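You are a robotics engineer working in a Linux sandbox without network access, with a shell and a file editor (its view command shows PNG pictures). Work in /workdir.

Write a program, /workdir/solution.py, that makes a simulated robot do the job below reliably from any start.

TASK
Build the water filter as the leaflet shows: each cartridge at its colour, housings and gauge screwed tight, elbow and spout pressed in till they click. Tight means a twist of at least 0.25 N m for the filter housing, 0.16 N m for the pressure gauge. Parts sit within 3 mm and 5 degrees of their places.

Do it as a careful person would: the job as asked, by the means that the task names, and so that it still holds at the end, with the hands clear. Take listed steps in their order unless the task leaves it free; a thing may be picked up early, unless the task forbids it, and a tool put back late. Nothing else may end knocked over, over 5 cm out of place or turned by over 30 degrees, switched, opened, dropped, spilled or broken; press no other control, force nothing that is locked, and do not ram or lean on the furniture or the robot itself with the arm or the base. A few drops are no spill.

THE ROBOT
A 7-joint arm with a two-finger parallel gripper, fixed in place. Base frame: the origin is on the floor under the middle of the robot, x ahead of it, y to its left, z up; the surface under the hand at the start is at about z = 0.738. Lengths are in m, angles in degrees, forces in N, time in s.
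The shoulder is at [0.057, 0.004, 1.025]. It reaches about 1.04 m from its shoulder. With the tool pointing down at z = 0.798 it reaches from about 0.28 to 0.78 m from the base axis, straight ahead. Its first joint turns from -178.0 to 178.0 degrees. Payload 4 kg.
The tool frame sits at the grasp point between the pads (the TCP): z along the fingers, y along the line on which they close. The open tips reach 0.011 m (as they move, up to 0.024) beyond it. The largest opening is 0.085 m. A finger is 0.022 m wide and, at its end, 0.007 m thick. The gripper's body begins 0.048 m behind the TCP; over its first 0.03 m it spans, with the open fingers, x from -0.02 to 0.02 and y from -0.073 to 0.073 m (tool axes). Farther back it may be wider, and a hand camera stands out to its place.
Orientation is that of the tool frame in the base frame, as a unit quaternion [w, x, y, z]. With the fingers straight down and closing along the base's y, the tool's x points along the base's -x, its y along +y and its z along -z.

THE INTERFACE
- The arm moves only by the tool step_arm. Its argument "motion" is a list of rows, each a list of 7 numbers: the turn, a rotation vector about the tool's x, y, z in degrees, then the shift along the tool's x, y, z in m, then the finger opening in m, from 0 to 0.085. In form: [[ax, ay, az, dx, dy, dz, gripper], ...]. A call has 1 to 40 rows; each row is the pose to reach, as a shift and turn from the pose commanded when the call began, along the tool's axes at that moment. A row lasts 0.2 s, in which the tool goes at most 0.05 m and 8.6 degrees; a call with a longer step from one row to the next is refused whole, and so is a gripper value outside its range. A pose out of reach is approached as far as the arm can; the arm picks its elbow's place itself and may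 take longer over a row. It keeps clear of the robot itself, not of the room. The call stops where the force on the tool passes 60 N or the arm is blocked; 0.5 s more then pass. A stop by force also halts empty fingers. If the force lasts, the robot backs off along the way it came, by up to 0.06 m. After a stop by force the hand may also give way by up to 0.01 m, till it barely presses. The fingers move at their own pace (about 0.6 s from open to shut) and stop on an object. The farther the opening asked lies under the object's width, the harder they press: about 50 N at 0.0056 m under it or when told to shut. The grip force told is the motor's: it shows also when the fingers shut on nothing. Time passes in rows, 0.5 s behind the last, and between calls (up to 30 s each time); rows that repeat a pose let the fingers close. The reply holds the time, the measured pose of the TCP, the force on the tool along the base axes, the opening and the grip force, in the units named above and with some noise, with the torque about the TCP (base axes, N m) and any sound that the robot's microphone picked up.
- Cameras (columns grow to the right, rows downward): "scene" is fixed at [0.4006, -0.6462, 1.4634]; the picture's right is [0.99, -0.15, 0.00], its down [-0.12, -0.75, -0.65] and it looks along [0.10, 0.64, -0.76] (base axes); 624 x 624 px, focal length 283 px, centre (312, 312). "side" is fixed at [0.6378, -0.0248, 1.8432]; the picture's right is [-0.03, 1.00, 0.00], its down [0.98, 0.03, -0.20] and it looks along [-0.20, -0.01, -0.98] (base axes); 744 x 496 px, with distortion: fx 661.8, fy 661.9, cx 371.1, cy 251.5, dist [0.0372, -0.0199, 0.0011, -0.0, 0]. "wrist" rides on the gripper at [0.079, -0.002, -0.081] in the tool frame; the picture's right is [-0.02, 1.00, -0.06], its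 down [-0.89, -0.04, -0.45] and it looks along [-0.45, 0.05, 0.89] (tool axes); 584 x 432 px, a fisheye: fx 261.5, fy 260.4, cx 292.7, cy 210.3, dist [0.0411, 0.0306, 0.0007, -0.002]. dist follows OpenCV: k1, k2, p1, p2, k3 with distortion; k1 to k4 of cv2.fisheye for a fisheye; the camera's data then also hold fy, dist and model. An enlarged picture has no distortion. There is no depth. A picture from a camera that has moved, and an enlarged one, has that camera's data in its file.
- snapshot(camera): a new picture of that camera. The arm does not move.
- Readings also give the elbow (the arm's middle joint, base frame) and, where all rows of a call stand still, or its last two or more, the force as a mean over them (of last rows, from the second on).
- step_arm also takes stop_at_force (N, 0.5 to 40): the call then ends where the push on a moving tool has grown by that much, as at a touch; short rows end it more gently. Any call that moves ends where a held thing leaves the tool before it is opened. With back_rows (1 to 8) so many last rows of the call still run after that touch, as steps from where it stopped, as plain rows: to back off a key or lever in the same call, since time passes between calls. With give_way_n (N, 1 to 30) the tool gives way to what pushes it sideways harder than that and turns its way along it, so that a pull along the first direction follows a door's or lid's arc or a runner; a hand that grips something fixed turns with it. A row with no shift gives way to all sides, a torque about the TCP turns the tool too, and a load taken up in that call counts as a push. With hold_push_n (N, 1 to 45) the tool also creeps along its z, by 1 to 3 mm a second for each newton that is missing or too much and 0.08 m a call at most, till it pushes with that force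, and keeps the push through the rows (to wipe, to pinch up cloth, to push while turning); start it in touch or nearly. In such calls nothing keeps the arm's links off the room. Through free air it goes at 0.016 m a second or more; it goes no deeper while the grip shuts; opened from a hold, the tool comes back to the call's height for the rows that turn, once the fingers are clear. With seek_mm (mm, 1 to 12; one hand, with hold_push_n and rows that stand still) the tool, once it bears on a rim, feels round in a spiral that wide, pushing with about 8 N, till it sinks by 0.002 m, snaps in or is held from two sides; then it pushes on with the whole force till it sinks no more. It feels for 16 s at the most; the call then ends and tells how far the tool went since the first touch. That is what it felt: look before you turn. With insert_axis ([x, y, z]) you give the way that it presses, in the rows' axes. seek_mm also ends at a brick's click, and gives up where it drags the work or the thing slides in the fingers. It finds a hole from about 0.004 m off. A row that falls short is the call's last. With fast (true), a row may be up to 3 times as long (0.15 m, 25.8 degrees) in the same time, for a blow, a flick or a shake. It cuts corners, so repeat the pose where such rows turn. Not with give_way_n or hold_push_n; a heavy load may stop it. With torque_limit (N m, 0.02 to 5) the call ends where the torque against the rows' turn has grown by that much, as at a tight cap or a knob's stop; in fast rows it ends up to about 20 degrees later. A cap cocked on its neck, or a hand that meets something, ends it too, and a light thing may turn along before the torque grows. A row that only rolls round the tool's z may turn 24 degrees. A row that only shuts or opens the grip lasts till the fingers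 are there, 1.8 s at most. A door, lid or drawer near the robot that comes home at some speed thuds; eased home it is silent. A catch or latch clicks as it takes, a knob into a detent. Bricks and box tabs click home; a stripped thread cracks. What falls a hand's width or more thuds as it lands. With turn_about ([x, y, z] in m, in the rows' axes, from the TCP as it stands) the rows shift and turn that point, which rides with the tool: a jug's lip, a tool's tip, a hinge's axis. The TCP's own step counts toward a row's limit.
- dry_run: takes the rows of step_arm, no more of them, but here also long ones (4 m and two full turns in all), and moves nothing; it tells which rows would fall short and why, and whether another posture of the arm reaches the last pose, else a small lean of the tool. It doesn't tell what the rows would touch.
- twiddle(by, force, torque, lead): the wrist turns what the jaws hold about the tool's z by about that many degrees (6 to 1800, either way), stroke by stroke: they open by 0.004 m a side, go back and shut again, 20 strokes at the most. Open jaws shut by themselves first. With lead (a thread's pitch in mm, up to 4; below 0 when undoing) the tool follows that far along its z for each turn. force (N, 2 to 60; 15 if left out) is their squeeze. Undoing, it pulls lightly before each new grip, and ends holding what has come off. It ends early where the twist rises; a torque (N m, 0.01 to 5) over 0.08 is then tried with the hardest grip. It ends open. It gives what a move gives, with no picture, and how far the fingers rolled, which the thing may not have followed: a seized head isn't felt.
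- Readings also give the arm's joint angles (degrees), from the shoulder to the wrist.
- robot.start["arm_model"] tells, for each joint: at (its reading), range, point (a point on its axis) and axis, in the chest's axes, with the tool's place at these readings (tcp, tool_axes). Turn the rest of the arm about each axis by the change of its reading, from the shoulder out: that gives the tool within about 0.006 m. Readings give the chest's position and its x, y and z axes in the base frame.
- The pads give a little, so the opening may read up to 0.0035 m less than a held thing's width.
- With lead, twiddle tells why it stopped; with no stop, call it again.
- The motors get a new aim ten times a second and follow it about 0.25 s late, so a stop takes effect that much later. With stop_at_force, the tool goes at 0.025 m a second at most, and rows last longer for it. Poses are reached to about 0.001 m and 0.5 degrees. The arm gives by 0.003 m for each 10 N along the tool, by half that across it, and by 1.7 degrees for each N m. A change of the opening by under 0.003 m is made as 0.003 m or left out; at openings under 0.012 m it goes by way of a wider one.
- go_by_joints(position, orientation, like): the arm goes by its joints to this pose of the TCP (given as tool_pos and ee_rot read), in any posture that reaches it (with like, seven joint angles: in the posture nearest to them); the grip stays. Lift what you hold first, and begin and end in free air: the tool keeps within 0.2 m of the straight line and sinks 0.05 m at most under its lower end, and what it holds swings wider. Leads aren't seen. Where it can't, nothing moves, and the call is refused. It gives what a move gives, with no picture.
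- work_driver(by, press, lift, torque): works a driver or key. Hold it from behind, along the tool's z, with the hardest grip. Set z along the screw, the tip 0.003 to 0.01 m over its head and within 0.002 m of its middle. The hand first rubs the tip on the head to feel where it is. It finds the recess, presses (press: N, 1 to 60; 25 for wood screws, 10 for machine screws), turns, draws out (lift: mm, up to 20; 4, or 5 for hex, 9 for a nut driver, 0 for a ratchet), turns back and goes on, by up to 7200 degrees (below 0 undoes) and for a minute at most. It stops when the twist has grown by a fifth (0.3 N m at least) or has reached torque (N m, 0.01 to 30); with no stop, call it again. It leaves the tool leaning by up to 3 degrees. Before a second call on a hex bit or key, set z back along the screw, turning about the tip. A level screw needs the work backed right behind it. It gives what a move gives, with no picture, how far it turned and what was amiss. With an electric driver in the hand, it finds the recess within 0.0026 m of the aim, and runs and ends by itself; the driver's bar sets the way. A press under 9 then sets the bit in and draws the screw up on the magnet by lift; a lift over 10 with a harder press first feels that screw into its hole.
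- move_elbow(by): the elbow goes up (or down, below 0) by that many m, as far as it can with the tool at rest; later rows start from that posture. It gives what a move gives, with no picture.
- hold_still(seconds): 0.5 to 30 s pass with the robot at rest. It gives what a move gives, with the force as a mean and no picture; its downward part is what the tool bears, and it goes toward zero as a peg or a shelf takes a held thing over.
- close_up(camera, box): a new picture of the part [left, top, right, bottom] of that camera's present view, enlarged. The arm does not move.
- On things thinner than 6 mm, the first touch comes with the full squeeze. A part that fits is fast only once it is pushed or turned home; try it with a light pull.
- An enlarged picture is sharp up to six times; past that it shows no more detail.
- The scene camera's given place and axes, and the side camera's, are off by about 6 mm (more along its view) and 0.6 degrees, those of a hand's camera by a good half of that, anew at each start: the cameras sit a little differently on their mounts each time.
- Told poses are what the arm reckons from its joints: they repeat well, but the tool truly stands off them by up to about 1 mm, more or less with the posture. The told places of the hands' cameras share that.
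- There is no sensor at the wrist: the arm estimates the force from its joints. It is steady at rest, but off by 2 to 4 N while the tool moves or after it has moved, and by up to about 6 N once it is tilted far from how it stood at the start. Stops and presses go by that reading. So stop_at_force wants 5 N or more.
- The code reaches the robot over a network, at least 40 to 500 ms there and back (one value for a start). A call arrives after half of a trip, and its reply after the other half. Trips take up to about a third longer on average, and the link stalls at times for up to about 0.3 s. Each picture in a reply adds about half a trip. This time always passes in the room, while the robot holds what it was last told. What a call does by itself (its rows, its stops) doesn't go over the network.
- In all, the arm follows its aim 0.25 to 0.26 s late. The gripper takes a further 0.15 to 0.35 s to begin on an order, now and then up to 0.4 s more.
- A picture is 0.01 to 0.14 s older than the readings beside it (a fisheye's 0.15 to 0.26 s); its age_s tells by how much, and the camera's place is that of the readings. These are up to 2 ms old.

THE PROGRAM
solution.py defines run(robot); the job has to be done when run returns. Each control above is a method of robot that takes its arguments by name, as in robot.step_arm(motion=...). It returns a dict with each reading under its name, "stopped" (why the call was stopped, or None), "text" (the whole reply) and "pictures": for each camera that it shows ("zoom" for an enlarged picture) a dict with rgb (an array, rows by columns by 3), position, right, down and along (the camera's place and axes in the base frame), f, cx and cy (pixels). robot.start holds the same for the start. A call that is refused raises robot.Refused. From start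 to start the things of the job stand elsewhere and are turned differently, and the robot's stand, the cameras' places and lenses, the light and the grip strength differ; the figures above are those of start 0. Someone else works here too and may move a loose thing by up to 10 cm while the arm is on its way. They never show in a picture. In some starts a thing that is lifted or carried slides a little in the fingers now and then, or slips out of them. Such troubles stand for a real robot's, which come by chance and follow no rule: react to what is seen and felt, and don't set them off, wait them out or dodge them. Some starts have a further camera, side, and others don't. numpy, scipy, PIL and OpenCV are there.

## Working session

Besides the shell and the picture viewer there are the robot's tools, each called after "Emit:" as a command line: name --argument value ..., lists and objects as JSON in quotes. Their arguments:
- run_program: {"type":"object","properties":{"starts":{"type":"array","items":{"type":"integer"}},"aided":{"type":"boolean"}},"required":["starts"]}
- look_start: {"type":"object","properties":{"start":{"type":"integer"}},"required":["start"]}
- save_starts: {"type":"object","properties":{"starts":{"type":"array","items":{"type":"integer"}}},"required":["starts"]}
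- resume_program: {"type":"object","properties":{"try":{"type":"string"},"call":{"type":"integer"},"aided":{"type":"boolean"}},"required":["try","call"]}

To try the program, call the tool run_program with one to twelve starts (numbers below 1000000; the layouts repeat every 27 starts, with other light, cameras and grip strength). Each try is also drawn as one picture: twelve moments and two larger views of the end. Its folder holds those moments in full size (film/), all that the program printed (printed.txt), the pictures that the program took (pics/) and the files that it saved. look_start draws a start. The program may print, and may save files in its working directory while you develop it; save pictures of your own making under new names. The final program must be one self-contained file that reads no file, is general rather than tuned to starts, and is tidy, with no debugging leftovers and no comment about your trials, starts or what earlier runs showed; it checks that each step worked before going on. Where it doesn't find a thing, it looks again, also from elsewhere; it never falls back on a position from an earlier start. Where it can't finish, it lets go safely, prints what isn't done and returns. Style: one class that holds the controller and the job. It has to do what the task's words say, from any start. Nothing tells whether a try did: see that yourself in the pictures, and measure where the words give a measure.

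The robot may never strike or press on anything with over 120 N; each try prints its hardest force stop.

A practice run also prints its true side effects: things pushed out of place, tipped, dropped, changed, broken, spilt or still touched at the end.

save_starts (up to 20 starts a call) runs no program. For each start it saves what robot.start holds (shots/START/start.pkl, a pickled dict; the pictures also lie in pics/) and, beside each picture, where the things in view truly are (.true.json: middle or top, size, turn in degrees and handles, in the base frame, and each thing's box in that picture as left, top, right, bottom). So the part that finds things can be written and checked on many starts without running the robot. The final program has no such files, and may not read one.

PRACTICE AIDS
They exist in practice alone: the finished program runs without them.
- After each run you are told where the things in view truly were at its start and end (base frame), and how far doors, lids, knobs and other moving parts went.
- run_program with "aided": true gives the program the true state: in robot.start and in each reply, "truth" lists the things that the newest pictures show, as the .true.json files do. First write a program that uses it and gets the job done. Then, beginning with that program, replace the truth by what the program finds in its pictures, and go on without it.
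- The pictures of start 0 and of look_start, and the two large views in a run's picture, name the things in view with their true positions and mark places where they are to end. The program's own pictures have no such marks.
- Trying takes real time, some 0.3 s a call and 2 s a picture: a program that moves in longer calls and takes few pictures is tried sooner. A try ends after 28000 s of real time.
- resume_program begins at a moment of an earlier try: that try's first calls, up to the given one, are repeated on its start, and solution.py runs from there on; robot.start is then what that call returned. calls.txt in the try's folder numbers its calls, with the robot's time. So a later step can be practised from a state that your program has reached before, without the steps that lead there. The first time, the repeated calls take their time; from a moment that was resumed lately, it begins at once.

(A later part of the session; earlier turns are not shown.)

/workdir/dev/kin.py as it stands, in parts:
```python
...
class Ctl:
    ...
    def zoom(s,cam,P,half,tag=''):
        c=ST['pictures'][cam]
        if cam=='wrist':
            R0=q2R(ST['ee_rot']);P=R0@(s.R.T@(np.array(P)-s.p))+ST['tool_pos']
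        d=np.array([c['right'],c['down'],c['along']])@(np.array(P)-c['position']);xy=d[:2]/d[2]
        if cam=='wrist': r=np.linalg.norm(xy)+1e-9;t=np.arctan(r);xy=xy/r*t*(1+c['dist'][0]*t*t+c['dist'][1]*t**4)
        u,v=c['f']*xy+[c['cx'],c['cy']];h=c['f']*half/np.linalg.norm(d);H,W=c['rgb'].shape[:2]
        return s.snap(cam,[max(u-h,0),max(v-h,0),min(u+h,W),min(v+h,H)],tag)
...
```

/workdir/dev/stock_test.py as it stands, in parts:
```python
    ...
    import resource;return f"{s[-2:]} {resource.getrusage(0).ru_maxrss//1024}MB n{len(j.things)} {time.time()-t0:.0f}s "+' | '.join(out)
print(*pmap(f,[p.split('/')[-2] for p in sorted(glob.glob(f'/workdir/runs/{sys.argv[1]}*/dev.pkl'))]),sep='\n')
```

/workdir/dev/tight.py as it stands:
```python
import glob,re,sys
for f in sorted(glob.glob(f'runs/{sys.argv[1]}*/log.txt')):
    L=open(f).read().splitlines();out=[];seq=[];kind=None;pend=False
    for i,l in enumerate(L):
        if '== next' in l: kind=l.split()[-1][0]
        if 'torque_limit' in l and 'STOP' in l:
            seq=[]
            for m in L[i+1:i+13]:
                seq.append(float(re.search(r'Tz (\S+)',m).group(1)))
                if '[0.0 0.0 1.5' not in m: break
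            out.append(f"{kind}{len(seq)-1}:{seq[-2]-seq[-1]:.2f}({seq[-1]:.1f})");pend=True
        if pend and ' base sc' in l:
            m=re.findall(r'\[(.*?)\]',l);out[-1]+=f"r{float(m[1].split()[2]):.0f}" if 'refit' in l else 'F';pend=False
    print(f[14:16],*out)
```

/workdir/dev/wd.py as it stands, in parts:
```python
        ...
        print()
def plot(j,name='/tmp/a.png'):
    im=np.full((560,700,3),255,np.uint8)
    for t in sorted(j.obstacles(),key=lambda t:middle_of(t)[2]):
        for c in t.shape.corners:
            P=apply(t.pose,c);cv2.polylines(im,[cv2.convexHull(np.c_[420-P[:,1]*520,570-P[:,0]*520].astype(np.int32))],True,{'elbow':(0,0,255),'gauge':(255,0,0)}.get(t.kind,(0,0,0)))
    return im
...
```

View /workdir/runs/030_start1002/film.png

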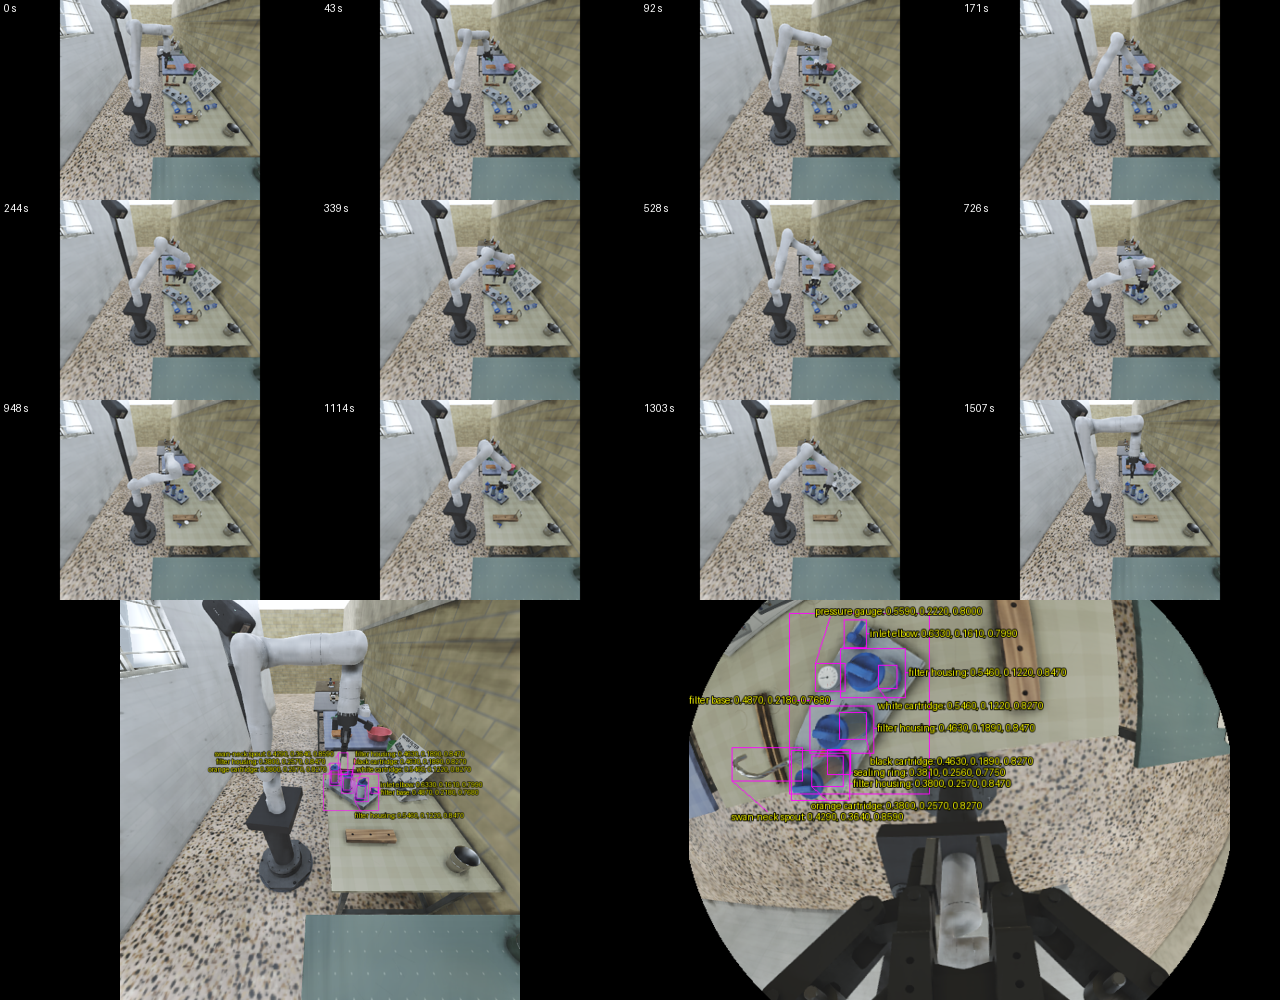

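Emit:
run_program --starts '[1006,1007,1008,1009,1010,1011]'

```text
start 1006: the program ran to its end; ended at 1455 s after 765 calls; force stops 0; side effects: none; picture: runs/031_start1006/film.png
truly, at the start (base frame, m): filter base middle [0.531, 0.115, 0.777], turned -5.0 degrees; sealing ring middle [0.406, 0.35, 0.763], turned 78.0 degrees; white cartridge middle [0.606, 0.449, 0.799], turned 93.0 degrees; sealing ring middle [0.501, 0.335, 0.763], turned 81.0 degrees; black cartridge middle [0.771, 0.368, 0.799], turned -164.0 degrees; sealing ring middle [0.587, 0.315, 0.763], turned -101.0 degrees; orange cartridge middle [0.409, 0.467, 0.799], turned 14.0 degrees; filter housing middle [0.395, -0.029, 0.775], turned 25.0 degrees; filter housing middle [0.435, -0.122, 0.775], turned -170.0 degrees; filter housing middle [0.617, -0.153, 0.775], turned 79.0 degrees; pressure gauge middle [0.473, -0.337, 0.766], turned -158.0 degrees; inlet elbow middle [0.302, -0.184, 0.753], turned -28.0 degrees; swan-neck spout middle [0.554, -0.309, 0.838], turned 1.0 degrees; seal rest middle [0.497, 0.332, 0.753], turned -100.0 degrees
truly, at the end (base frame, m): filter base middle [0.532, 0.115, 0.777], turned -5.0 degrees; sealing ring middle [0.64, 0.143, 0.784], turned 40.0 degrees; white cartridge middle [0.428, 0.161, 0.835], turned -158.0 degrees; sealing ring middle [0.429, 0.161, 0.784], turned 60.0 degrees; black cartridge middle [0.535, 0.152, 0.835], turned 45.0 degrees; sealing ring middle [0.535, 0.152, 0.784], turned -132.0 degrees; orange cartridge middle [0.641, 0.144, 0.835], turned -22.0 degrees; filter housing middle [0.534, 0.152, 0.855], turned 112.0 degrees; filter housing middle [0.429, 0.161, 0.855], turned 127.0 degrees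; filter housing middle [0.64, 0.144, 0.855], turned -158.0 degrees; pressure gauge middle [0.475, 0.072, 0.809], turned -67.0 degrees; inlet elbow middle [0.38, 0.08, 0.808], turned -5.0 degrees; swan-neck spout middle [0.661, 0.03, 0.867], turned -5.0 degrees
Setback: the housing has moved
The housing is tight at 0.50 N m.
The housing is tight at 0.79 N m.
The housing is tight at 0.48 N m.
The gauge is tight at 0.58 N m.
The elbow clicked.
The spout clicked.
The filter is built.

start 1007: the program ran to its end; ended at 1486 s after 841 calls; force stops 0; side effects: none; picture: runs/031_start1007/film.png
truly, at the start (base frame, m): filter base middle [0.561, 0.225, 0.772], turned 0.0 degrees; sealing ring middle [0.4, 0.461, 0.76], turned 92.0 degrees; white cartridge middle [0.452, 0.002, 0.792], turned -46.0 degrees; sealing ring middle [0.498, 0.463, 0.76], turned 91.0 degrees; black cartridge middle [0.524, 0.56, 0.792], turned 60.0 degrees; sealing ring middle [0.587, 0.463, 0.76], turned -85.0 degrees; orange cartridge middle [0.581, 0.526, 0.792], turned -175.0 degrees; filter housing middle [0.359, 0.538, 0.808], turned -126.0 degrees; filter housing middle [0.57, 0.033, 0.77], turned 149.0 degrees; filter housing middle [0.713, 0.02, 0.77], turned 148.0 degrees; pressure gauge middle [0.644, -0.162, 0.756], turned 155.0 degrees; inlet elbow middle [0.514, -0.252, 0.749], turned 107.0 degrees; swan-neck spout middle [0.681, -0.137, 0.829], turned 11.0 degrees; fitting block middle [0.592, -0.123, 0.755], turned -79.0 degrees; leaflet middle [0.892, 0.204, 0.875], turned -88.0 degrees
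truly, at the end (base frame, m): filter base middle [0.561, 0.225, 0.772], turned 0.0 degrees; sealing ring middle [0.561, 0.259, 0.778], turned 62.0 degrees; white cartridge middle [0.461, 0.259, 0.826], turned -18.0 degrees; sealing ring middle [0.46, 0.26, 0.778], turned 114.0 degrees; black cartridge middle [0.56, 0.259, 0.826], turned -139.0 degrees; sealing ring middle [0.661, 0.26, 0.778], turned -22.0 degrees; orange cartridge middle [0.661, 0.26, 0.826], turned -151.0 degrees; filter housing middle [0.561, 0.259, 0.845], turned -5.0 degrees; filter housing middle [0.461, 0.259, 0.845], turned 80.0 degrees; filter housing middle [0.66, 0.26, 0.845], turned 67.0 degrees; pressure gauge middle [0.511, 0.179, 0.802], turned 165.0 degrees; inlet elbow middle [0.422, 0.179, 0.801], turned 0.0 degrees; swan-neck spout middle [0.689, 0.154, 0.856], turned 0.0 degrees; fitting block middle [0.592, -0.123, 0.755], turned -79.0 degrees
The housing is tight at 0.59 N m.
The housing is tight at 0.73 N m.
The housing is tight at 0.69 N m.
The gauge is tight at 0.81 N m.
The elbow clicked.
The spout clicked.
The filter is built.

start 1008: the program ran to its end; ended at 1673 s after 934 calls; force stops 0; side effects: none; picture: runs/031_start1008/film.png
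truly, at the start (base frame, m): filter base middle [0.503, 0.094, 0.761], turned -101.0 degrees; sealing ring middle [0.551, 0.314, 0.751], turned -124.0 degrees; white cartridge middle [0.667, 0.405, 0.781], turned -89.0 degrees; sealing ring middle [0.639, 0.292, 0.751], turned 73.0 degrees; black cartridge middle [0.834, 0.405, 0.781], turned -87.0 degrees; sealing ring middle [0.725, 0.27, 0.751], turned -104.0 degrees; orange cartridge middle [0.522, 0.474, 0.781], turned -67.0 degrees; filter housing middle [0.393, -0.091, 0.759], turned -22.0 degrees; filter housing middle [0.49, -0.153, 0.759], turned 52.0 degrees; filter housing middle [0.664, -0.191, 0.759], turned 61.0 degrees; pressure gauge middle [0.45, -0.331, 0.746], turned 153.0 degrees; inlet elbow middle [0.385, -0.21, 0.74], turned 83.0 degrees; swan-neck spout middle [0.543, -0.329, 0.817], turned -9.0 degrees; fitting block middle [0.467, -0.287, 0.745], turned -99.0 degrees
truly, at the end (base frame, m): filter base middle [0.503, 0.094, 0.761], turned -101.0 degrees; sealing ring middle [0.536, 0.087, 0.767], turned -147.0 degrees; white cartridge middle [0.555, 0.182, 0.814], turned -45.0 degrees; sealing ring middle [0.555, 0.182, 0.767], turned 69.0 degrees; black cartridge middle [0.536, 0.088, 0.814], turned -176.0 degrees; sealing ring middle [0.517, -0.006, 0.767], turned 174.0 degrees; orange cartridge middle [0.517, -0.007, 0.814], turned -106.0 degrees; filter housing middle [0.517, -0.007, 0.832], turned -18.0 degrees; filter housing middle [0.536, 0.088, 0.832], turned -138.0 degrees; filter housing middle [0.555, 0.182, 0.832], turned -137.0 degrees; pressure gauge middle [0.47, 0.15, 0.79], turned 7.0 degrees; inlet elbow middle [0.487, 0.234, 0.789], turned -101.0 degrees;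 swan-neck spout middle [0.412, -0.013, 0.843], turned -102.0 degrees
Setback: the cartridge slipped out of the fingers
The housing is tight at 0.79 N m.
The housing is tight at 0.68 N m.
The housing is tight at 0.84 N m.
The gauge is tight at 0.58 N m.
The elbow clicked.
The spout clicked.
The filter is built.

start 1009: the program ran to its end; ended at 1524 s after 808 calls; force stops 0; side effects: none; picture: runs/031_start1009/film.png
truly, at the start (base frame, m): filter base middle [0.526, 0.242, 0.77], turned 99.0 degrees; sealing ring middle [0.441, 0.478, 0.756], turned -87.0 degrees; white cartridge middle [0.645, 0.583, 0.792], turned 46.0 degrees; sealing ring middle [0.531, 0.473, 0.756], turned -71.0 degrees; black cartridge middle [0.579, 0.674, 0.792], turned 174.0 degrees; sealing ring middle [0.627, 0.465, 0.756], turned -87.0 degrees; orange cartridge middle [0.399, 0.565, 0.792], turned -93.0 degrees; filter housing middle [0.455, -0.019, 0.769], turned 163.0 degrees; filter housing middle [0.622, -0.004, 0.769], turned 18.0 degrees; filter housing middle [0.718, 0.165, 0.769], turned -49.0 degrees; pressure gauge middle [0.636, -0.229, 0.76], turned 119.0 degrees; inlet elbow middle [0.491, -0.176, 0.747], turned 176.0 degrees; swan-neck spout middle [0.708, -0.156, 0.832], turned -2.0 degrees
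truly, at the end (base frame, m): filter base middle [0.524, 0.241, 0.77], turned 100.0 degrees; sealing ring middle [0.487, 0.235, 0.777], turned -104.0 degrees; white cartridge middle [0.506, 0.13, 0.828], turned 164.0 degrees; sealing ring middle [0.505, 0.131, 0.777], turned -94.0 degrees; black cartridge middle [0.488, 0.236, 0.828], turned -108.0 degrees; sealing ring middle [0.469, 0.34, 0.777], turned -156.0 degrees; orange cartridge middle [0.469, 0.339, 0.828], turned -116.0 degrees; filter housing middle [0.505, 0.13, 0.849], turned -69.0 degrees; filter housing middle [0.487, 0.235, 0.849], turned -174.0 degrees; filter housing middle [0.469, 0.34, 0.849], turned -160.0 degrees; pressure gauge middle [0.58, 0.197, 0.802], turned 60.0 degrees; inlet elbow middle [0.596, 0.103, 0.801], turned 99.0 degrees; swan-neck spout middle [0.575, 0.389, 0.861], turned 101.0 degrees
The housing is tight at 0.82 N m.
The housing is tight at 0.98 N m.
The housing is tight at 1.01 N m.
The gauge is tight at 0.81 N m.
The elbow clicked.
The spout clicked.
The filter is built.

start 1010: the program ran to its end; ended at 1792 s after 857 calls; force stops 0; side effects: none; picture: runs/031_start1010/film.png
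truly, at the start (base frame, m): filter base middle [0.544, 0.078, 0.776], turned 163.0 degrees; sealing ring middle [0.388, 0.278, 0.766], turned -78.0 degrees; white cartridge middle [0.695, 0.422, 0.796], turned -4.0 degrees; sealing ring middle [0.473, 0.291, 0.766], turned -72.0 degrees; black cartridge middle [0.457, 0.397, 0.796], turned -133.0 degrees; sealing ring middle [0.565, 0.306, 0.766], turned -83.0 degrees; orange cartridge middle [0.653, 0.338, 0.796], turned 4.0 degrees; filter housing middle [0.38, -0.132, 0.774], turned -147.0 degrees; filter housing middle [0.527, -0.131, 0.774], turned 168.0 degrees; filter housing middle [0.733, -0.153, 0.774], turned 71.0 degrees; pressure gauge middle [0.502, -0.339, 0.766], turned 175.0 degrees; inlet elbow middle [0.421, -0.361, 0.754], turned 162.0 degrees; swan-neck spout middle [0.572, -0.292, 0.831], turned -8.0 degrees; seal rest middle [0.476, 0.29, 0.756], turned -82.0 degrees
truly, at the end (base frame, m): filter base middle [0.544, 0.076, 0.776], turned 163.0 degrees; sealing ring middle [0.625, 0.016, 0.782], turned -129.0 degrees; white cartridge middle [0.626, 0.016, 0.828], turned 132.0 degrees; sealing ring middle [0.534, 0.043, 0.782], turned -105.0 degrees; black cartridge middle [0.533, 0.044, 0.828], turned -179.0 degrees; sealing ring middle [0.441, 0.073, 0.782], turned -111.0 degrees; orange cartridge middle [0.442, 0.072, 0.828], turned -22.0 degrees; filter housing middle [0.626, 0.016, 0.847], turned -169.0 degrees; filter housing middle [0.534, 0.044, 0.847], turned -168.0 degrees; filter housing middle [0.442, 0.073, 0.847], turned 58.0 degrees; pressure gauge middle [0.602, 0.104, 0.805], turned -42.0 degrees; inlet elbow middle [0.685, 0.078, 0.804], turned 163.0 degrees; swan-neck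 spout middle [0.446, 0.178, 0.858], turned 163.0 degrees
The housing is tight at 0.81 N m.
The housing is tight at 1.16 N m.
The housing is tight at 0.75 N m.
Setback: the gauge has moved
The gauge is tight at 0.77 N m.
The elbow clicked.
The spout clicked.
The filter is built.

start 1011: the program ran to its end; ended at 1535 s after 763 calls; force stops 0; side effects: none; picture: runs/031_start1011/film.png
truly, at the start (base frame, m): filter base middle [0.452, 0.054, 0.766], turned -81.0 degrees; sealing ring middle [0.488, 0.299, 0.753], turned -90.0 degrees; white cartridge middle [0.757, 0.251, 0.788], turned -73.0 degrees; sealing ring middle [0.576, 0.294, 0.753], turned -92.0 degrees; black cartridge middle [0.477, 0.403, 0.788], turned -146.0 degrees; sealing ring middle [0.674, 0.293, 0.753], turned -96.0 degrees; orange cartridge middle [0.71, 0.389, 0.788], turned -49.0 degrees; filter housing middle [0.463, -0.196, 0.764], turned 13.0 degrees; filter housing middle [0.608, -0.124, 0.764], turned -114.0 degrees; filter housing middle [0.727, -0.064, 0.764], turned -112.0 degrees; pressure gauge middle [0.619, -0.335, 0.756], turned 10.0 degrees; inlet elbow middle [0.531, -0.375, 0.743], turned 118.0 degrees; swan-neck spout middle [0.676, -0.286, 0.828], turned 7.0 degrees; fitting block middle [0.581, -0.265, 0.749], turned -83.0 degrees
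truly, at the end (base frame, m): filter base middle [0.452, 0.053, 0.766], turned -81.0 degrees; sealing ring middle [0.473, 0.165, 0.773], turned -119.0 degrees; white cartridge middle [0.472, 0.165, 0.825], turned -70.0 degrees; sealing ring middle [0.489, 0.058, 0.773], turned -110.0 degrees; black cartridge middle [0.489, 0.059, 0.825], turned 177.0 degrees; sealing ring middle [0.505, -0.047, 0.773], turned -37.0 degrees; orange cartridge middle [0.505, -0.047, 0.825], turned -87.0 degrees; filter housing middle [0.505, -0.047, 0.846], turned 120.0 degrees; filter housing middle [0.489, 0.059, 0.846], turned 19.0 degrees; filter housing middle [0.472, 0.165, 0.846], turned 2.0 degrees; pressure gauge middle [0.396, 0.099, 0.799], turned 34.0 degrees; inlet elbow middle [0.381, 0.194, 0.798], turned -82.0 degrees; swan-neck spout middle [0.397, -0.094, 0.858], turned -81.0 degrees
The housing is tight at 0.74 N m.
The housing is tight at 0.62 N m.
The housing is tight at 1.41 N m.
The gauge is tight at 0.90 N m.
The elbow clicked.
The spout clicked.
The filter is built.
```

```bash
cd /workdir; ls runs | tail -13 | tr '\n' ' '; echo; ls runs/031_start1008 runs/031_start1008/film | tr '\n' ' '; cmp solution.py runs/031_start1008/solution.py && echo same; python dev/tight.py 027; grep -B3 -A4 "torque_limit.*STOP" runs/027_start51/log.txt | sed "s/{'hold_push_n': 5, //" | cut -c1-190 | head -40
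```

```text
029_start67 030_start1000 030_start1001 030_start1002 030_start1003 030_start1004 030_start1005 031_start1006 031_start1007 031_start1008 031_start1009 031_start1010 031_start1011 
runs/031_start1008: calls.txt film film.png pics printed.txt solution.py  runs/031_start1008/film: 00_0s.png 01_47s.png 02_102s.png 03_206s.png 04_288s.png 05_397s.png 06_560s.png 07_773s.png 08_1008s.png 09_1245s.png 10_1457s.png 11_1673s.png same
28 h1:0.49(0.1)r0 h5:0.77(0.1)r-0 h9:0.86(0.0)r0 g7:0.48(0.0)r0
29 h2:0.94(0.0)r-0 h2:0.69(-0.1)r0 h2:0.74(-0.0)r0 g2:0.66(0.2)r0
35 h7:0.77(-0.1)r0 h2:1.10(0.0)r-0 h4:0.59(0.0)r0 g3:0.60(0.0)r0
37 h4:0.56(0.0)r-0 h2:0.55(0.1)r-0 h2:0.81(-0.1)r0 g3:0.51(-0.0)r-0
48 h2:0.55(0.1)r0 h3:0.62(0.1)r0 h2:0.64(-0.0)r-0 g2:0.60(-0.1)r0
51 h6:0.62(0.0)r0 h4:0.66(-0.1)r-1 h3:1.16(-0.1)r-0 g2:0.97(-0.2)r0
52 h3:0.91(0.1)r-0 h1:0.79(0.1)r-0 h1:0.66(0.1)r1 g2:0.47(0.1)r-0
53 h2:0.64(0.1)r0 h2:0.87(0.0)r-0 h4:1.12(0.1)r0 g4:0.72(0.1)r0
 539.5     .step [-0.0 -0.0  0.0 -0.0 -0.0  2.4 61.3]  p [636.7 204.5 889.0] F [ 1.4  0.5 -0.9] Tz 0.09 g 61.9   
 540.2     .step [ 0.2 -0.3 -0.0 -0.1 -0.3 -6.9 61.3]  p [636.1 203.8 895.7] F [-0.8 -0.3 -1.5] Tz -0.13 g 61.9   
 541.9     .step [0.0 0.0 0.0 0.0 0.0 0.0 0.0]  p [636.3 205.1 896.4] F [ 2.4  2.1 -0.8] Tz 0.01 g 53.6   
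 546.8     .step [  0.0   0.0 220.0   0.0   0.0   0.0   0.0] 'torque_limit': 0.58} p [638.2 203.7 894.5] F [-0.2  2.8 -0.5] Tz 0.0 g 52.7  STOP stopped in row 22: the torque grew by the amou
 547.7     .step [0.0 0.0 1.5 0.0 0.0 0.0 0.0]  p [638.2 203.7 894.5] F [-0.3  1.3 -1.2] Tz -0.02 g 52.7   
 548.7     .step [0.0 0.0 1.5 0.0 0.0 0.0 0.0]  p [638.2 203.7 894.5] F [-0.8  0.3 -0.9] Tz 0.15 g 52.7   
 549.6     .step [0.0 0.0 1.5 0.0 0.0 0.0 0.0]  p [638.2 203.7 894.5] F [-1.4 -1.0  0.3] Tz 0.27 g 52.7   
 550.7     .step [0.0 0.0 1.5 0.0 0.0 0.0 0.0]  p [638.2 203.7 894.4] F [-0.9 -1.9  0.8] Tz 0.34 g 52.7   
--
 690.1     .step [-0.0  0.0 -0.0 -0.0 -0.0  2.4 61.3]  p [634.6 304.1 888.0] F [ 0.3  0.3 -0.9] Tz -0.09 g 61.9   
 690.9     .step [ 0.1 -0.2  0.2 -0.5 -0.1 -6.4 61.3]  p [635.1 303.9 894.9] F [ 0.3  0.0 -0.9] Tz -0.11 g 61.9   
 692.7     .step [0.0 0.0 0.0 0.0 0.0 0.0 0.0]  p [635.2 303.9 895.2] F [ 1.2  0.9 -0.9] Tz -0.2 g 53.1   
 697.6     .step [  0.0   0.0 220.0   0.0   0.0   0.0   0.0] 'torque_limit': 0.58} p [635.7 303.6 893.2] F [-1.6 -0.7 -1.6] Tz -0.26 g 52.5  STOP stopped in row 22: the torque grew by the am
 698.5     .step [0.0 0.0 1.5 0.0 0.0 0.0 0.0]  p [635.7 303.7 893.1] F [-1.2 -1.6 -1.4] Tz 0.0 g 52.5   
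 699.5     .step [0.0 0.0 1.5 0.0 0.0 0.0 0.0]  p [635.7 303.6 893.1] F [ 1.1  0.0 -1.4] Tz 0.03 g 52.5   
 700.4     .step [0.0 0.0 1.5 0.0 0.0 0.0 0.0]  p [635.7 303.6 893.1] F [ 0.6  1.0 -0.4] Tz 0.12 g 52.5   
 701.4     .step [0.0 0.0 1.5 0.0 0.0 0.0 0.0]  p [635.8 303.6 893.1] F [ 1.3  2.4 -0.4] Tz 0.6 g 52.5   
--
 839.7     .step [ 0.0 -0.0  0.4 -0.0 -0.0  3.1 61.3]  p [639.3 105.1 887.4] F [0.5 0.2 0.1] Tz -0.04 g 61.9   
 840.4     .step [-0.1  0.1 -0.0  0.5 -0.4 -6.9 61.3]  p [638.1 105.5 895.1] F [-1.0  0.0 -1.3] Tz -0.23 g 61.9   
 842.1     .step [0.0 0.0 0.0 0.0 0.0 0.0 0.0]  p [638.9 106.1 895.3] F [-1.0 -1.2  2.0] Tz -0.19 g 52.5   
 846.9     .step [  0.0   0.0 220.0   0.0   0.0   0.0   0.0] 'torque_limit': 0.58} p [639.7 104.1 893.2] F [ 0.9  0.7 -1.7] Tz -0.82 g 52.7  STOP stopped in row 22: the torque grew by the am
 847.9     .step [0.0 0.0 1.5 0.0 0.0 0.0 0.0]  p [639.3 104.0 893.1] F [-0.2  1.5  0.6] Tz -0.16 g 52.7   
 848.9     .step [0.0 0.0 1.5 0.0 0.0 0.0 0.0]  p [638.4 104.1 893.2] F [-3.1 -1.2 -0.1] Tz 0.17 g 52.7   
 849.8     .step [0.0 0.0 1.5 0.0 0.0 0.0 0.0]  p [638.5 104.1 893.2] F [-4.3 -3.3  0.5] Tz 1.01 g 52.7   
 851.8     .step [ 0.0  0.0  0.0  0.0  0.0  0.0 61.3]  p [638.2 104.0 893.3] F [-0.3  0.2 -1.0] Tz -0.15 g 61.5   
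--
1198.5     .step [ 0.0 -0.0 -0.4 -0.0 -0.0  1.2 47.8]  p [557.4 253.4 806.8] F [ 0.5 -0.2 -1.3] Tz -0.06 g 48.3   
1199.2     .step [ 0.1 -0.0 -0.1  0.3 -0.3 -4.8 47.8]  p [557.2 252.9 812.3] F [-1.2 -0.3 -1.5] Tz -0.02 g 48.3   
1200.9     .step [0.0 0.0 0.0 0.0 0.0 0.0 0.0]  p [556.9 253.4 812.7] F [-0.8  0.8 -1.6] Tz -0.09 g 39.7   
1202.1     .step [ 0.0  0.0 57.4  0.0  0.0  0.0  0.0] 'torque_limit': 0.44} p [557.7 253.4 812.4] F [-0.9  2.0 -1.1] Tz -0.36 g 39.3  STOP stopped in row 3: the torque grew by the amount ask
1203.1     .step [0.0 0.0 1.5 0.0 0.0 0.0 0.0]  p [557.7 253.4 812.4] F [-1.4  2.1 -1.9] Tz 0.09 g 39.3   
1204.0     .step [0.0 0.0 1.5 0.0 0.0 0.0 0.0]  p [557.7 253.4 812.4] F [-0.9  1.7 -1.5] Tz 0.79 g 39.3   
1205.2     .step [ 0.0  0.0  0.0  0.0  0.0  0.0 47.8]  p [557.9 253.3 812.2] F [-0.8 -0.5 -1.8] Tz -0.18 g 47.7   
1206.3     .step [ 0.0  0.0  0.0  0.0  0.0  0.0 57.7]  p [557.9 253.3 812.2] F [-0.9 -0.6 -1.8] Tz -0.18 g 57.5   
```

Emit:
run_program --starts '[1012,1013,1014,1015,1016,1017]'

```text
start 1012: the program ran to its end; ended at 1483 s after 836 calls; force stops 0; side effects: none; picture: runs/032_start1012/film.png
truly, at the start (base frame, m): filter base middle [0.564, 0.079, 0.765], turned -4.0 degrees; sealing ring middle [0.572, 0.259, 0.754], turned 80.0 degrees; white cartridge middle [0.414, -0.224, 0.785], turned 119.0 degrees; sealing ring middle [0.663, 0.247, 0.754], turned 97.0 degrees; black cartridge middle [0.504, 0.278, 0.785], turned 142.0 degrees; sealing ring middle [0.753, 0.228, 0.754], turned 80.0 degrees; orange cartridge middle [0.573, 0.364, 0.785], turned -62.0 degrees; filter housing middle [0.404, -0.115, 0.763], turned 17.0 degrees; filter housing middle [0.701, 0.397, 0.8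], turned -90.0 degrees; filter housing middle [0.654, -0.152, 0.763], turned 126.0 degrees; pressure gauge middle [0.493, -0.321, 0.769], turned 150.0 degrees; inlet elbow middle [0.388, -0.303, 0.743], turned 144.0 degrees; swan-neck spout middle [0.581, -0.333, 0.821], turned 13.0 degrees; fitting block middle [0.493, -0.321, 0.749], turned -77.0 degrees; leaflet middle [0.876, -0.063, 0.868], turned -102.0 degrees
truly, at the end (base frame, m): filter base middle [0.564, 0.078, 0.765], turned -4.0 degrees; sealing ring middle [0.468, 0.119, 0.771], turned 69.0 degrees; white cartridge middle [0.469, 0.12, 0.818], turned 155.0 degrees; sealing ring middle [0.567, 0.112, 0.771], turned 89.0 degrees; black cartridge middle [0.567, 0.113, 0.818], turned 121.0 degrees; sealing ring middle [0.665, 0.105, 0.771], turned -1.0 degrees; orange cartridge middle [0.664, 0.104, 0.818], turned -93.0 degrees; filter housing middle [0.665, 0.105, 0.838], turned -121.0 degrees; filter housing middle [0.566, 0.112, 0.838], turned 45.0 degrees; filter housing middle [0.468, 0.12, 0.838], turned -94.0 degrees; pressure gauge middle [0.511, 0.038, 0.794], turned -14.0 degrees; inlet elbow middle [0.424, 0.044, 0.793], turned -3.0 degrees; swan-neck spout middle [0.684, -0.001, 0.848], turned -4.0 degrees
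The housing is tight at 0.53 N m.
Setback: the housing has moved
The housing is tight at 1.17 N m.
The housing is tight at 0.58 N m.
The gauge is tight at 0.34 N m.
The elbow clicked.
The spout clicked.
The filter is built.

start 1013: the program ran to its end; ended at 1564 s after 868 calls; force stops 0; side effects: none; picture: runs/032_start1013/film.png
truly, at the start (base frame, m): filter base middle [0.499, 0.169, 0.773], turned 7.0 degrees; sealing ring middle [0.368, 0.377, 0.763], turned 80.0 degrees; white cartridge middle [0.518, -0.024, 0.792], turned -96.0 degrees; sealing ring middle [0.455, 0.369, 0.763], turned 88.0 degrees; black cartridge middle [0.375, 0.486, 0.792], turned 44.0 degrees; sealing ring middle [0.541, 0.355, 0.763], turned 79.0 degrees; orange cartridge middle [0.572, 0.518, 0.792], turned 95.0 degrees; filter housing middle [0.408, 0.036, 0.771], turned -179.0 degrees; filter housing middle [0.456, 0.502, 0.807], turned -28.0 degrees; filter housing middle [0.619, -0.104, 0.771], turned -101.0 degrees; pressure gauge middle [0.503, -0.276, 0.764], turned -83.0 degrees; inlet elbow middle [0.398, -0.132, 0.752], turned -103.0 degrees; swan-neck spout middle [0.574, -0.256, 0.827], turned -1.0 degrees; seal rest middle [0.454, 0.368, 0.753], turned -97.0 degrees
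truly, at the end (base frame, m): filter base middle [0.498, 0.168, 0.773], turned 6.0 degrees; sealing ring middle [0.587, 0.211, 0.779], turned 48.0 degrees; white cartridge middle [0.402, 0.191, 0.824], turned -75.0 degrees; sealing ring middle [0.402, 0.19, 0.779], turned 74.0 degrees; black cartridge middle [0.495, 0.201, 0.824], turned 22.0 degrees; sealing ring middle [0.494, 0.201, 0.779], turned 62.0 degrees; orange cartridge middle [0.587, 0.211, 0.824], turned 144.0 degrees; filter housing middle [0.587, 0.211, 0.842], turned -130.0 degrees; filter housing middle [0.495, 0.201, 0.842], turned -106.0 degrees; filter housing middle [0.402, 0.191, 0.842], turned 77.0 degrees; pressure gauge middle [0.456, 0.122, 0.801], turned 146.0 degrees; inlet elbow middle [0.373, 0.113, 0.8], turned 5.0 degrees; swan-neck spout middle [0.624, 0.116, 0.852], turned 6.0 degrees
Setback: the ring slipped out of the fingers
The housing is tight at 0.79 N m.
The housing is tight at 0.80 N m.
The housing is tight at 0.66 N m.
The gauge is tight at 0.90 N m.
Setback: the elbow slipped out of the fingers
The elbow clicked.
The spout clicked.
The filter is built.

start 1014: the program ran to its end; ended at 1402 s after 797 calls; force stops 0; side effects: none; picture: runs/032_start1014/film.png
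truly, at the start (base frame, m): filter base middle [0.431, 0.207, 0.761], turned -88.0 degrees; sealing ring middle [0.396, 0.407, 0.75], turned -69.0 degrees; white cartridge middle [0.375, 0.472, 0.781], turned 16.0 degrees; sealing ring middle [0.486, 0.442, 0.75], turned 111.0 degrees; black cartridge middle [0.537, 0.535, 0.781], turned -120.0 degrees; sealing ring middle [0.574, 0.476, 0.75], turned 111.0 degrees; orange cartridge middle [0.678, 0.554, 0.781], turned 104.0 degrees; filter housing middle [0.44, -0.065, 0.76], turned 177.0 degrees; filter housing middle [0.555, -0.019, 0.76], turned -61.0 degrees; filter housing middle [0.676, 0.148, 0.76], turned -156.0 degrees; pressure gauge middle [0.648, -0.202, 0.752], turned 149.0 degrees; inlet elbow middle [0.474, -0.172, 0.74], turned 158.0 degrees; swan-neck spout middle [0.709, -0.1, 0.816], turned 27.0 degrees
truly, at the end (base frame, m): filter base middle [0.43, 0.207, 0.761], turned -88.0 degrees; sealing ring middle [0.46, 0.302, 0.767], turned -111.0 degrees; white cartridge middle [0.46, 0.302, 0.813], turned -3.0 degrees; sealing ring middle [0.463, 0.207, 0.767], turned 92.0 degrees; black cartridge middle [0.463, 0.208, 0.813], turned -143.0 degrees; sealing ring middle [0.467, 0.113, 0.767], turned 141.0 degrees; orange cartridge middle [0.466, 0.114, 0.813], turned -172.0 degrees; filter housing middle [0.466, 0.113, 0.831], turned 140.0 degrees; filter housing middle [0.463, 0.208, 0.831], turned -25.0 degrees; filter housing middle [0.46, 0.303, 0.831], turned -10.0 degrees; pressure gauge middle [0.386, 0.253, 0.79], turned 151.0 degrees; inlet elbow middle [0.383, 0.337, 0.789], turned -88.0 degrees; swan-neck spout middle [0.367, 0.083, 0.842], turned -87.0 degrees
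The housing is tight at 0.81 N m.
The housing is tight at 0.83 N m.
The housing is tight at 0.79 N m.
The gauge is tight at 0.48 N m.
The elbow clicked.
The spout clicked.
The filter is built.

start 1015: the program ran to its end; ended at 1601 s after 941 calls; force stops 0; side effects: none; picture: runs/032_start1015/film.png
truly, at the start (base frame, m): filter base middle [0.597, 0.096, 0.76], turned -9.0 degrees; sealing ring middle [0.508, 0.355, 0.75], turned 50.0 degrees; white cartridge middle [0.459, 0.433, 0.78], turned -3.0 degrees; sealing ring middle [0.59, 0.319, 0.75], turned 61.0 degrees; black cartridge middle [0.702, 0.472, 0.78], turned 110.0 degrees; sealing ring middle [0.673, 0.283, 0.75], turned -97.0 degrees; orange cartridge middle [0.533, 0.428, 0.78], turned -102.0 degrees; filter housing middle [0.424, -0.078, 0.759], turned -55.0 degrees; filter housing middle [0.557, -0.067, 0.759], turned 66.0 degrees; filter housing middle [0.704, -0.249, 0.759], turned 43.0 degrees; pressure gauge middle [0.464, -0.336, 0.751], turned -144.0 degrees; inlet elbow middle [0.356, -0.281, 0.739], turned 6.0 degrees; swan-neck spout middle [0.563, -0.302, 0.816], turned -15.0 degrees; seal rest middle [0.59, 0.319, 0.74], turned -114.0 degrees
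truly, at the end (base frame, m): filter base middle [0.595, 0.108, 0.76], turned -16.0 degrees; sealing ring middle [0.511, 0.167, 0.767], turned 28.0 degrees; white cartridge middle [0.512, 0.167, 0.813], turned -36.0 degrees; sealing ring middle [0.604, 0.14, 0.767], turned 30.0 degrees; black cartridge middle [0.605, 0.141, 0.813], turned 86.0 degrees; sealing ring middle [0.697, 0.115, 0.767], turned -118.0 degrees; orange cartridge middle [0.697, 0.115, 0.813], turned -140.0 degrees; filter housing middle [0.511, 0.167, 0.832], turned 6.0 degrees; filter housing middle [0.604, 0.141, 0.832], turned 126.0 degrees; filter housing middle [0.697, 0.115, 0.832], turned 127.0 degrees; pressure gauge middle [0.537, 0.08, 0.789], turned 43.0 degrees; inlet elbow middle [0.454, 0.103, 0.788], turned -16.0 degrees; swan-neck spout middle [0.695, 0.009, 0.842], turned -16.0 degrees
The housing is tight at 0.73 N m.
The housing is tight at 0.80 N m.
The housing is tight at 0.64 N m.
The gauge is tight at 0.75 N m.
Setback: the elbow isn't where it was seen
Setback: the elbow isn't where it was seen
The elbow clicked.
The spout clicked.
The filter is built.

start 1016: the program ran to its end; ended at 1569 s after 846 calls; force stops 0; side effects: none; picture: runs/032_start1016/film.png
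truly, at the start (base frame, m): filter base middle [0.365, 0.374, 0.761], turned 6.0 degrees; sealing ring middle [0.207, 0.53, 0.752], turned 145.0 degrees; white cartridge middle [0.207, 0.665, 0.78], turned -26.0 degrees; sealing ring middle [0.277, 0.579, 0.752], turned 123.0 degrees; black cartridge middle [0.114, 0.49, 0.78], turned -51.0 degrees; sealing ring middle [0.355, 0.632, 0.752], turned 108.0 degrees; orange cartridge middle [0.317, 0.717, 0.78], turned 115.0 degrees; filter housing middle [0.394, 0.081, 0.759], turned 116.0 degrees; filter housing middle [0.521, 0.129, 0.759], turned -117.0 degrees; filter housing middle [0.615, 0.191, 0.759], turned 110.0 degrees; pressure gauge middle [0.553, 0.063, 0.751], turned 72.0 degrees; inlet elbow middle [0.529, -0.056, 0.74], turned -44.0 degrees; swan-neck spout middle [0.679, 0.051, 0.816], turned 35.0 degrees; fitting block middle [0.596, 0.028, 0.745], turned -55.0 degrees
truly, at the end (base frame, m): filter base middle [0.365, 0.373, 0.761], turned 6.0 degrees; sealing ring middle [0.267, 0.397, 0.767], turned 144.0 degrees; white cartridge middle [0.267, 0.397, 0.813], turned -42.0 degrees; sealing ring middle [0.362, 0.406, 0.767], turned 102.0 degrees; black cartridge middle [0.362, 0.407, 0.813], turned -81.0 degrees; sealing ring middle [0.457, 0.415, 0.767], turned 110.0 degrees; orange cartridge middle [0.457, 0.416, 0.813], turned -177.0 degrees; filter housing middle [0.362, 0.406, 0.831], turned 113.0 degrees; filter housing middle [0.456, 0.415, 0.831], turned 67.0 degrees; filter housing middle [0.267, 0.397, 0.831], turned 110.0 degrees; pressure gauge middle [0.322, 0.326, 0.789], turned 144.0 degrees; inlet elbow middle [0.237, 0.317, 0.788], turned 6.0 degrees; swan-neck spout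 middle [0.492, 0.318, 0.842], turned 5.0 degrees; fitting block middle [0.596, 0.029, 0.745], turned -55.0 degrees
The housing is tight at 0.75 N m.
The housing is tight at 0.75 N m.
The housing is tight at 0.93 N m.
The gauge is tight at 0.78 N m.
The elbow clicked.
The spout clicked.
The filter is built.

start 1017: the program ran to its end; ended at 1915 s after 1065 calls; force stops 0; side effects: none; picture: runs/032_start1017/film.png
truly, at the start (base frame, m): filter base middle [0.486, 0.232, 0.777], turned 8.0 degrees; sealing ring middle [0.324, 0.34, 0.767], turned -66.0 degrees; white cartridge middle [0.311, 0.566, 0.796], turned 180.0 degrees; sealing ring middle [0.401, 0.382, 0.767], turned 113.0 degrees; black cartridge middle [0.464, 0.633, 0.796], turned -79.0 degrees; sealing ring middle [0.48, 0.426, 0.767], turned -64.0 degrees; orange cartridge middle [0.421, 0.569, 0.796], turned 99.0 degrees; filter housing middle [0.34, -0.066, 0.775], turned 117.0 degrees; filter housing middle [0.463, -0.012, 0.775], turned 26.0 degrees; filter housing middle [0.59, 0.018, 0.775], turned 90.0 degrees; pressure gauge middle [0.516, -0.256, 0.768], turned 119.0 degrees; inlet elbow middle [0.4, -0.26, 0.756], turned 126.0 degrees; swan-neck spout middle [0.614, -0.15, 0.831], turned 17.0 degrees; leaflet middle [0.775, 0.116, 0.882], turned -87.0 degrees; fitting block middle [0.529, -0.147, 0.762], turned -73.0 degrees
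truly, at the end (base frame, m): filter base middle [0.486, 0.232, 0.777], turned 8.0 degrees; sealing ring middle [0.575, 0.277, 0.783], turned -165.0 degrees; white cartridge middle [0.389, 0.252, 0.828], turned 157.0 degrees; sealing ring middle [0.481, 0.265, 0.783], turned 94.0 degrees; black cartridge middle [0.481, 0.264, 0.828], turned 50.0 degrees; sealing ring middle [0.389, 0.253, 0.783], turned -74.0 degrees; orange cartridge middle [0.575, 0.277, 0.828], turned 64.0 degrees; filter housing middle [0.575, 0.277, 0.847], turned -32.0 degrees; filter housing middle [0.389, 0.252, 0.847], turned 119.0 degrees; filter housing middle [0.482, 0.265, 0.847], turned -32.0 degrees; pressure gauge middle [0.445, 0.184, 0.805], turned -146.0 degrees; inlet elbow middle [0.362, 0.172, 0.805], turned 8.0 degrees; swan-neck spout middle [0.615, 0.182, 0.857], turned 8.0 degrees; fitting block middle [0.529, -0.147, 0.762], turned -72.0 degrees
truly, parts that move: cream mailer left inner wall turns from 90 (shut) to 0 (open) degrees: 0 at the start, 0 to 0 on the way, 0 at the end
Setback: the ring slipped out of the fingers
Setback: the ring can't be put down as it is held
Setback: the ring can't be put down as it is held
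The housing is tight at 0.54 N m.
The housing is tight at 0.51 N m.
The housing is tight at 0.56 N m.
Setback: the gauge slipped out of the fingers
The gauge is tight at 0.55 N m.
The elbow clicked.
The spout clicked.
The filter is built.
```

```bash
cd /workdir; cp solution.py /tmp/candidateA.py
cat > dev/sheet.py <<'EOF'
# ./py dev/sheet.py RUN t0 t1 [size] : contact sheet of the zoom pictures between two robot times
import sys,glob,cv2,numpy as np
d=glob.glob(f'/workdir/runs/*start{sys.argv[1]}' if '_' not in sys.argv[1] else f'/workdir/runs/{sys.argv[1]}');d=sorted(d)[-1];t0,t1=map(float,sys.argv[2:4]);k=int(sys.argv[4]) if len(sys.argv)>4 else 150
T={int(l.split()[0]):float(l.split()[1]) for l in open(d+'/calls.txt') if l[0].isdigit()}
P=sorted((int(p.split('/')[-1].split('_')[0]),p) for p in glob.glob(d+'/pics/*zoom.png'));I=[]
for n,p in P:
    if t0<=T[n]<=t1:
        im=cv2.resize(cv2.imread(p),(k,k),interpolation=cv2.INTER_AREA)
        for w,c in((3,(0,0,0)),(1,(0,255,255))): cv2.putText(im,f'{n} {T[n]:.0f}s',(2,12),0,.4,c,w)
        I.append(im)
c=1200//k;I+=[I[0]*0]*(-len(I)%c);cv2.imwrite('/tmp/a.png',np.vstack([np.hstack(I[i:i+c]) for i in range(0,len(I),c)]));print(len(I))
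EOF
./py dev/sheet.py 1015 1080 1530
```

```text
Traceback (most recent call last):
  File "/workdir/dev/sheet.py", line 7, in <module>
    if t0<=T[n]<=t1:
           ~^^^
KeyError: 936
```

View /tmp/a.png

```text
The path /tmp/a.png does not exist. Please provide a valid path.
```

```bash
cd /workdir && tail -4 runs/032_start1015/calls.txt; grep -c . runs/032_start1015/calls.txt; grep -v "step_arm$\|go_by_joints$\|close_up$\|snapshot$\|hold_still$" runs/032_start1015/calls.txt | head -5
python - <<'EOF'
s=open('/workdir/dev/sheet.py').read()
s=s.replace("T={int(l.split()[0]):float(l.split()[1]) for l in open(d+'/calls.txt') if l[0].isdigit()}\n","")
s=s.replace("for n,p in P:","T=dict(zip([n for n,_ in P],[float(l.split()[1]) for l in open(d+'/calls.txt') if 'close_up' in l]))\nfor n,p in P:")
open('/workdir/dev/sheet.py','w').write(s)
EOF
./py dev/sheet.py 1015 1000 1530
```

```text
931 1594.3 s close_up
932 1598.6 s hold_still
933 1598.7 s close_up
934 1600.9 s go_by_joints
934
56
```

View /tmp/a.png

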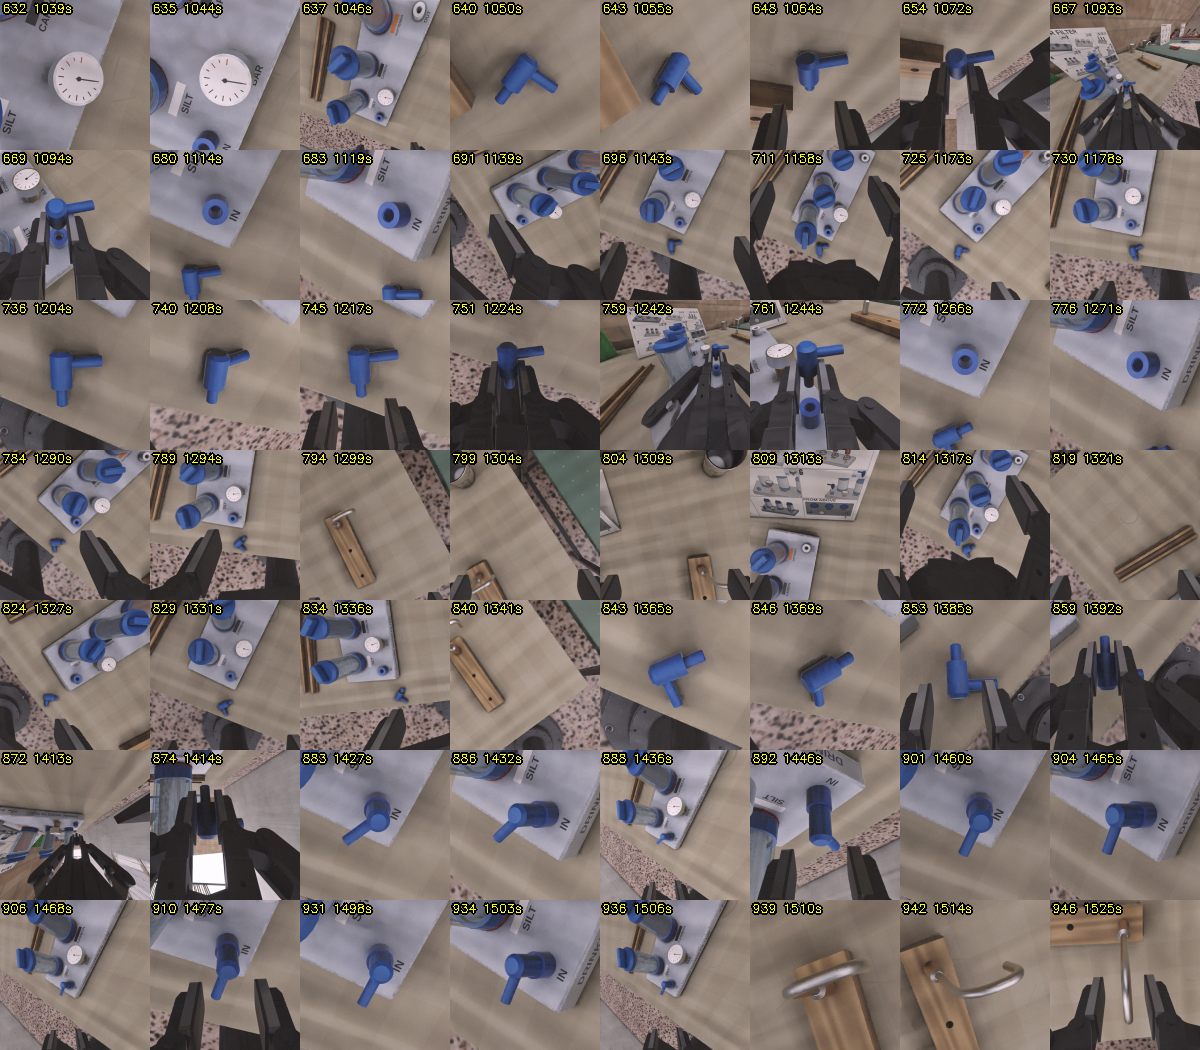

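```bash
cd /workdir && python - <<'EOF'
import cv2,numpy as np
d='runs/032_start1015/pics/'
cv2.imwrite('/tmp/a.png',np.hstack([cv2.resize(cv2.imread(d+f'{n}_zoom.png')[120:440,130:450],(400,400)) for n in (669,761)]))
EOF
awk '$2>1088 && $2<1116 || $2>1240 && $2<1268' runs/032_start1015/calls.txt | tr '\n' ';'; cat dev/inserts.py; python dev/inserts.py 027 | head -30
```

```text
608 1089.0 s go_by_joints;609 1090.7 s go_by_joints;610 1091.9 s go_by_joints;611 1092.9 s hold_still;612 1093.0 s close_up;613 1094.2 s hold_still;614 1094.2 s close_up;615 1095.0 s step_arm;616 1097.8 s step_arm;617 1098.5 s step_arm;618 1099.7 s step_arm;619 1101.2 s step_arm;620 1103.6 s go_by_joints;621 1106.9 s go_by_joints;622 1110.1 s go_by_joints;623 1113.2 s go_by_joints;624 1114.3 s hold_still;625 1114.3 s close_up;699 1240.1 s go_by_joints;700 1241.3 s go_by_joints;701 1242.3 s hold_still;702 1242.3 s close_up;703 1243.6 s hold_still;704 1243.7 s close_up;705 1244.5 s step_arm;706 1247.7 s step_arm;707 1248.4 s step_arm;708 1249.6 s step_arm;709 1251.2 s step_arm;710 1253.9 s go_by_joints;711 1257.6 s go_by_joints;712 1261.9 s go_by_joints;713 1264.5 s go_by_joints;714 1265.6 s hold_still;715 1265.7 s close_up;exec(open('/workdir/dev/wd.py').read())
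import re
kind=sys.argv[1]
for p in sorted(glob.glob(f'/workdir/runs/{sys.argv[2]}*/log.txt')):
    fam=None;dabs=[];err=None;on=False
    for l in open(p):
        if f' plan {kind}' in l: fam=re.search(r'\(\(.*\)',l);fam=fam and fam.group(0)
        elif f' load {kind}' in l: err=re.sub(' +',' ',l[l.find('sc '):].strip());err=re.sub(r'moved.*err','',err)[:48];dabs=[];on=True;z0=None
        elif on and '.step' in l:
            P=np.array(re.search(r' p \[([^\]]*)',l).group(1).split(),float);r=np.array(re.search(r'\[([^\]]*)',l).group(1).split(),float)
            if 'stop_at' in l:
                if z0 is None: z0=last[2]-norm(r[3:6])+2
                dabs.append(f"{P[2]-z0:.1f}"+'*'*('STOP' in l))
        elif on and dabs and re.search(f'(exam|NOTFOUND|refit) {kind}',l):
            print(p.split('/')[-2][1:].replace('_start',':'),l.split()[0],fam,err,'|',' '.join(dabs[:12]),len(dabs),'|',l.split()[2],re.sub(' +',' ',re.search(r'moved \[[^\]]*\]',l).group(0)),l[l.find('tilt'):].split()[1]);on=False
        if ' p [' in l: last=np.array(re.search(r' p \[([^\]]*)',l).group(1).split(),float)Traceback (most recent call last):
  File "/workdir/dev/inserts.py", line 4, in <module>
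    for p in sorted(glob.glob(f'/workdir/runs/{sys.argv[2]}*/log.txt')):
                                               ~~~~~~~~^^^
IndexError: list index out of range
```

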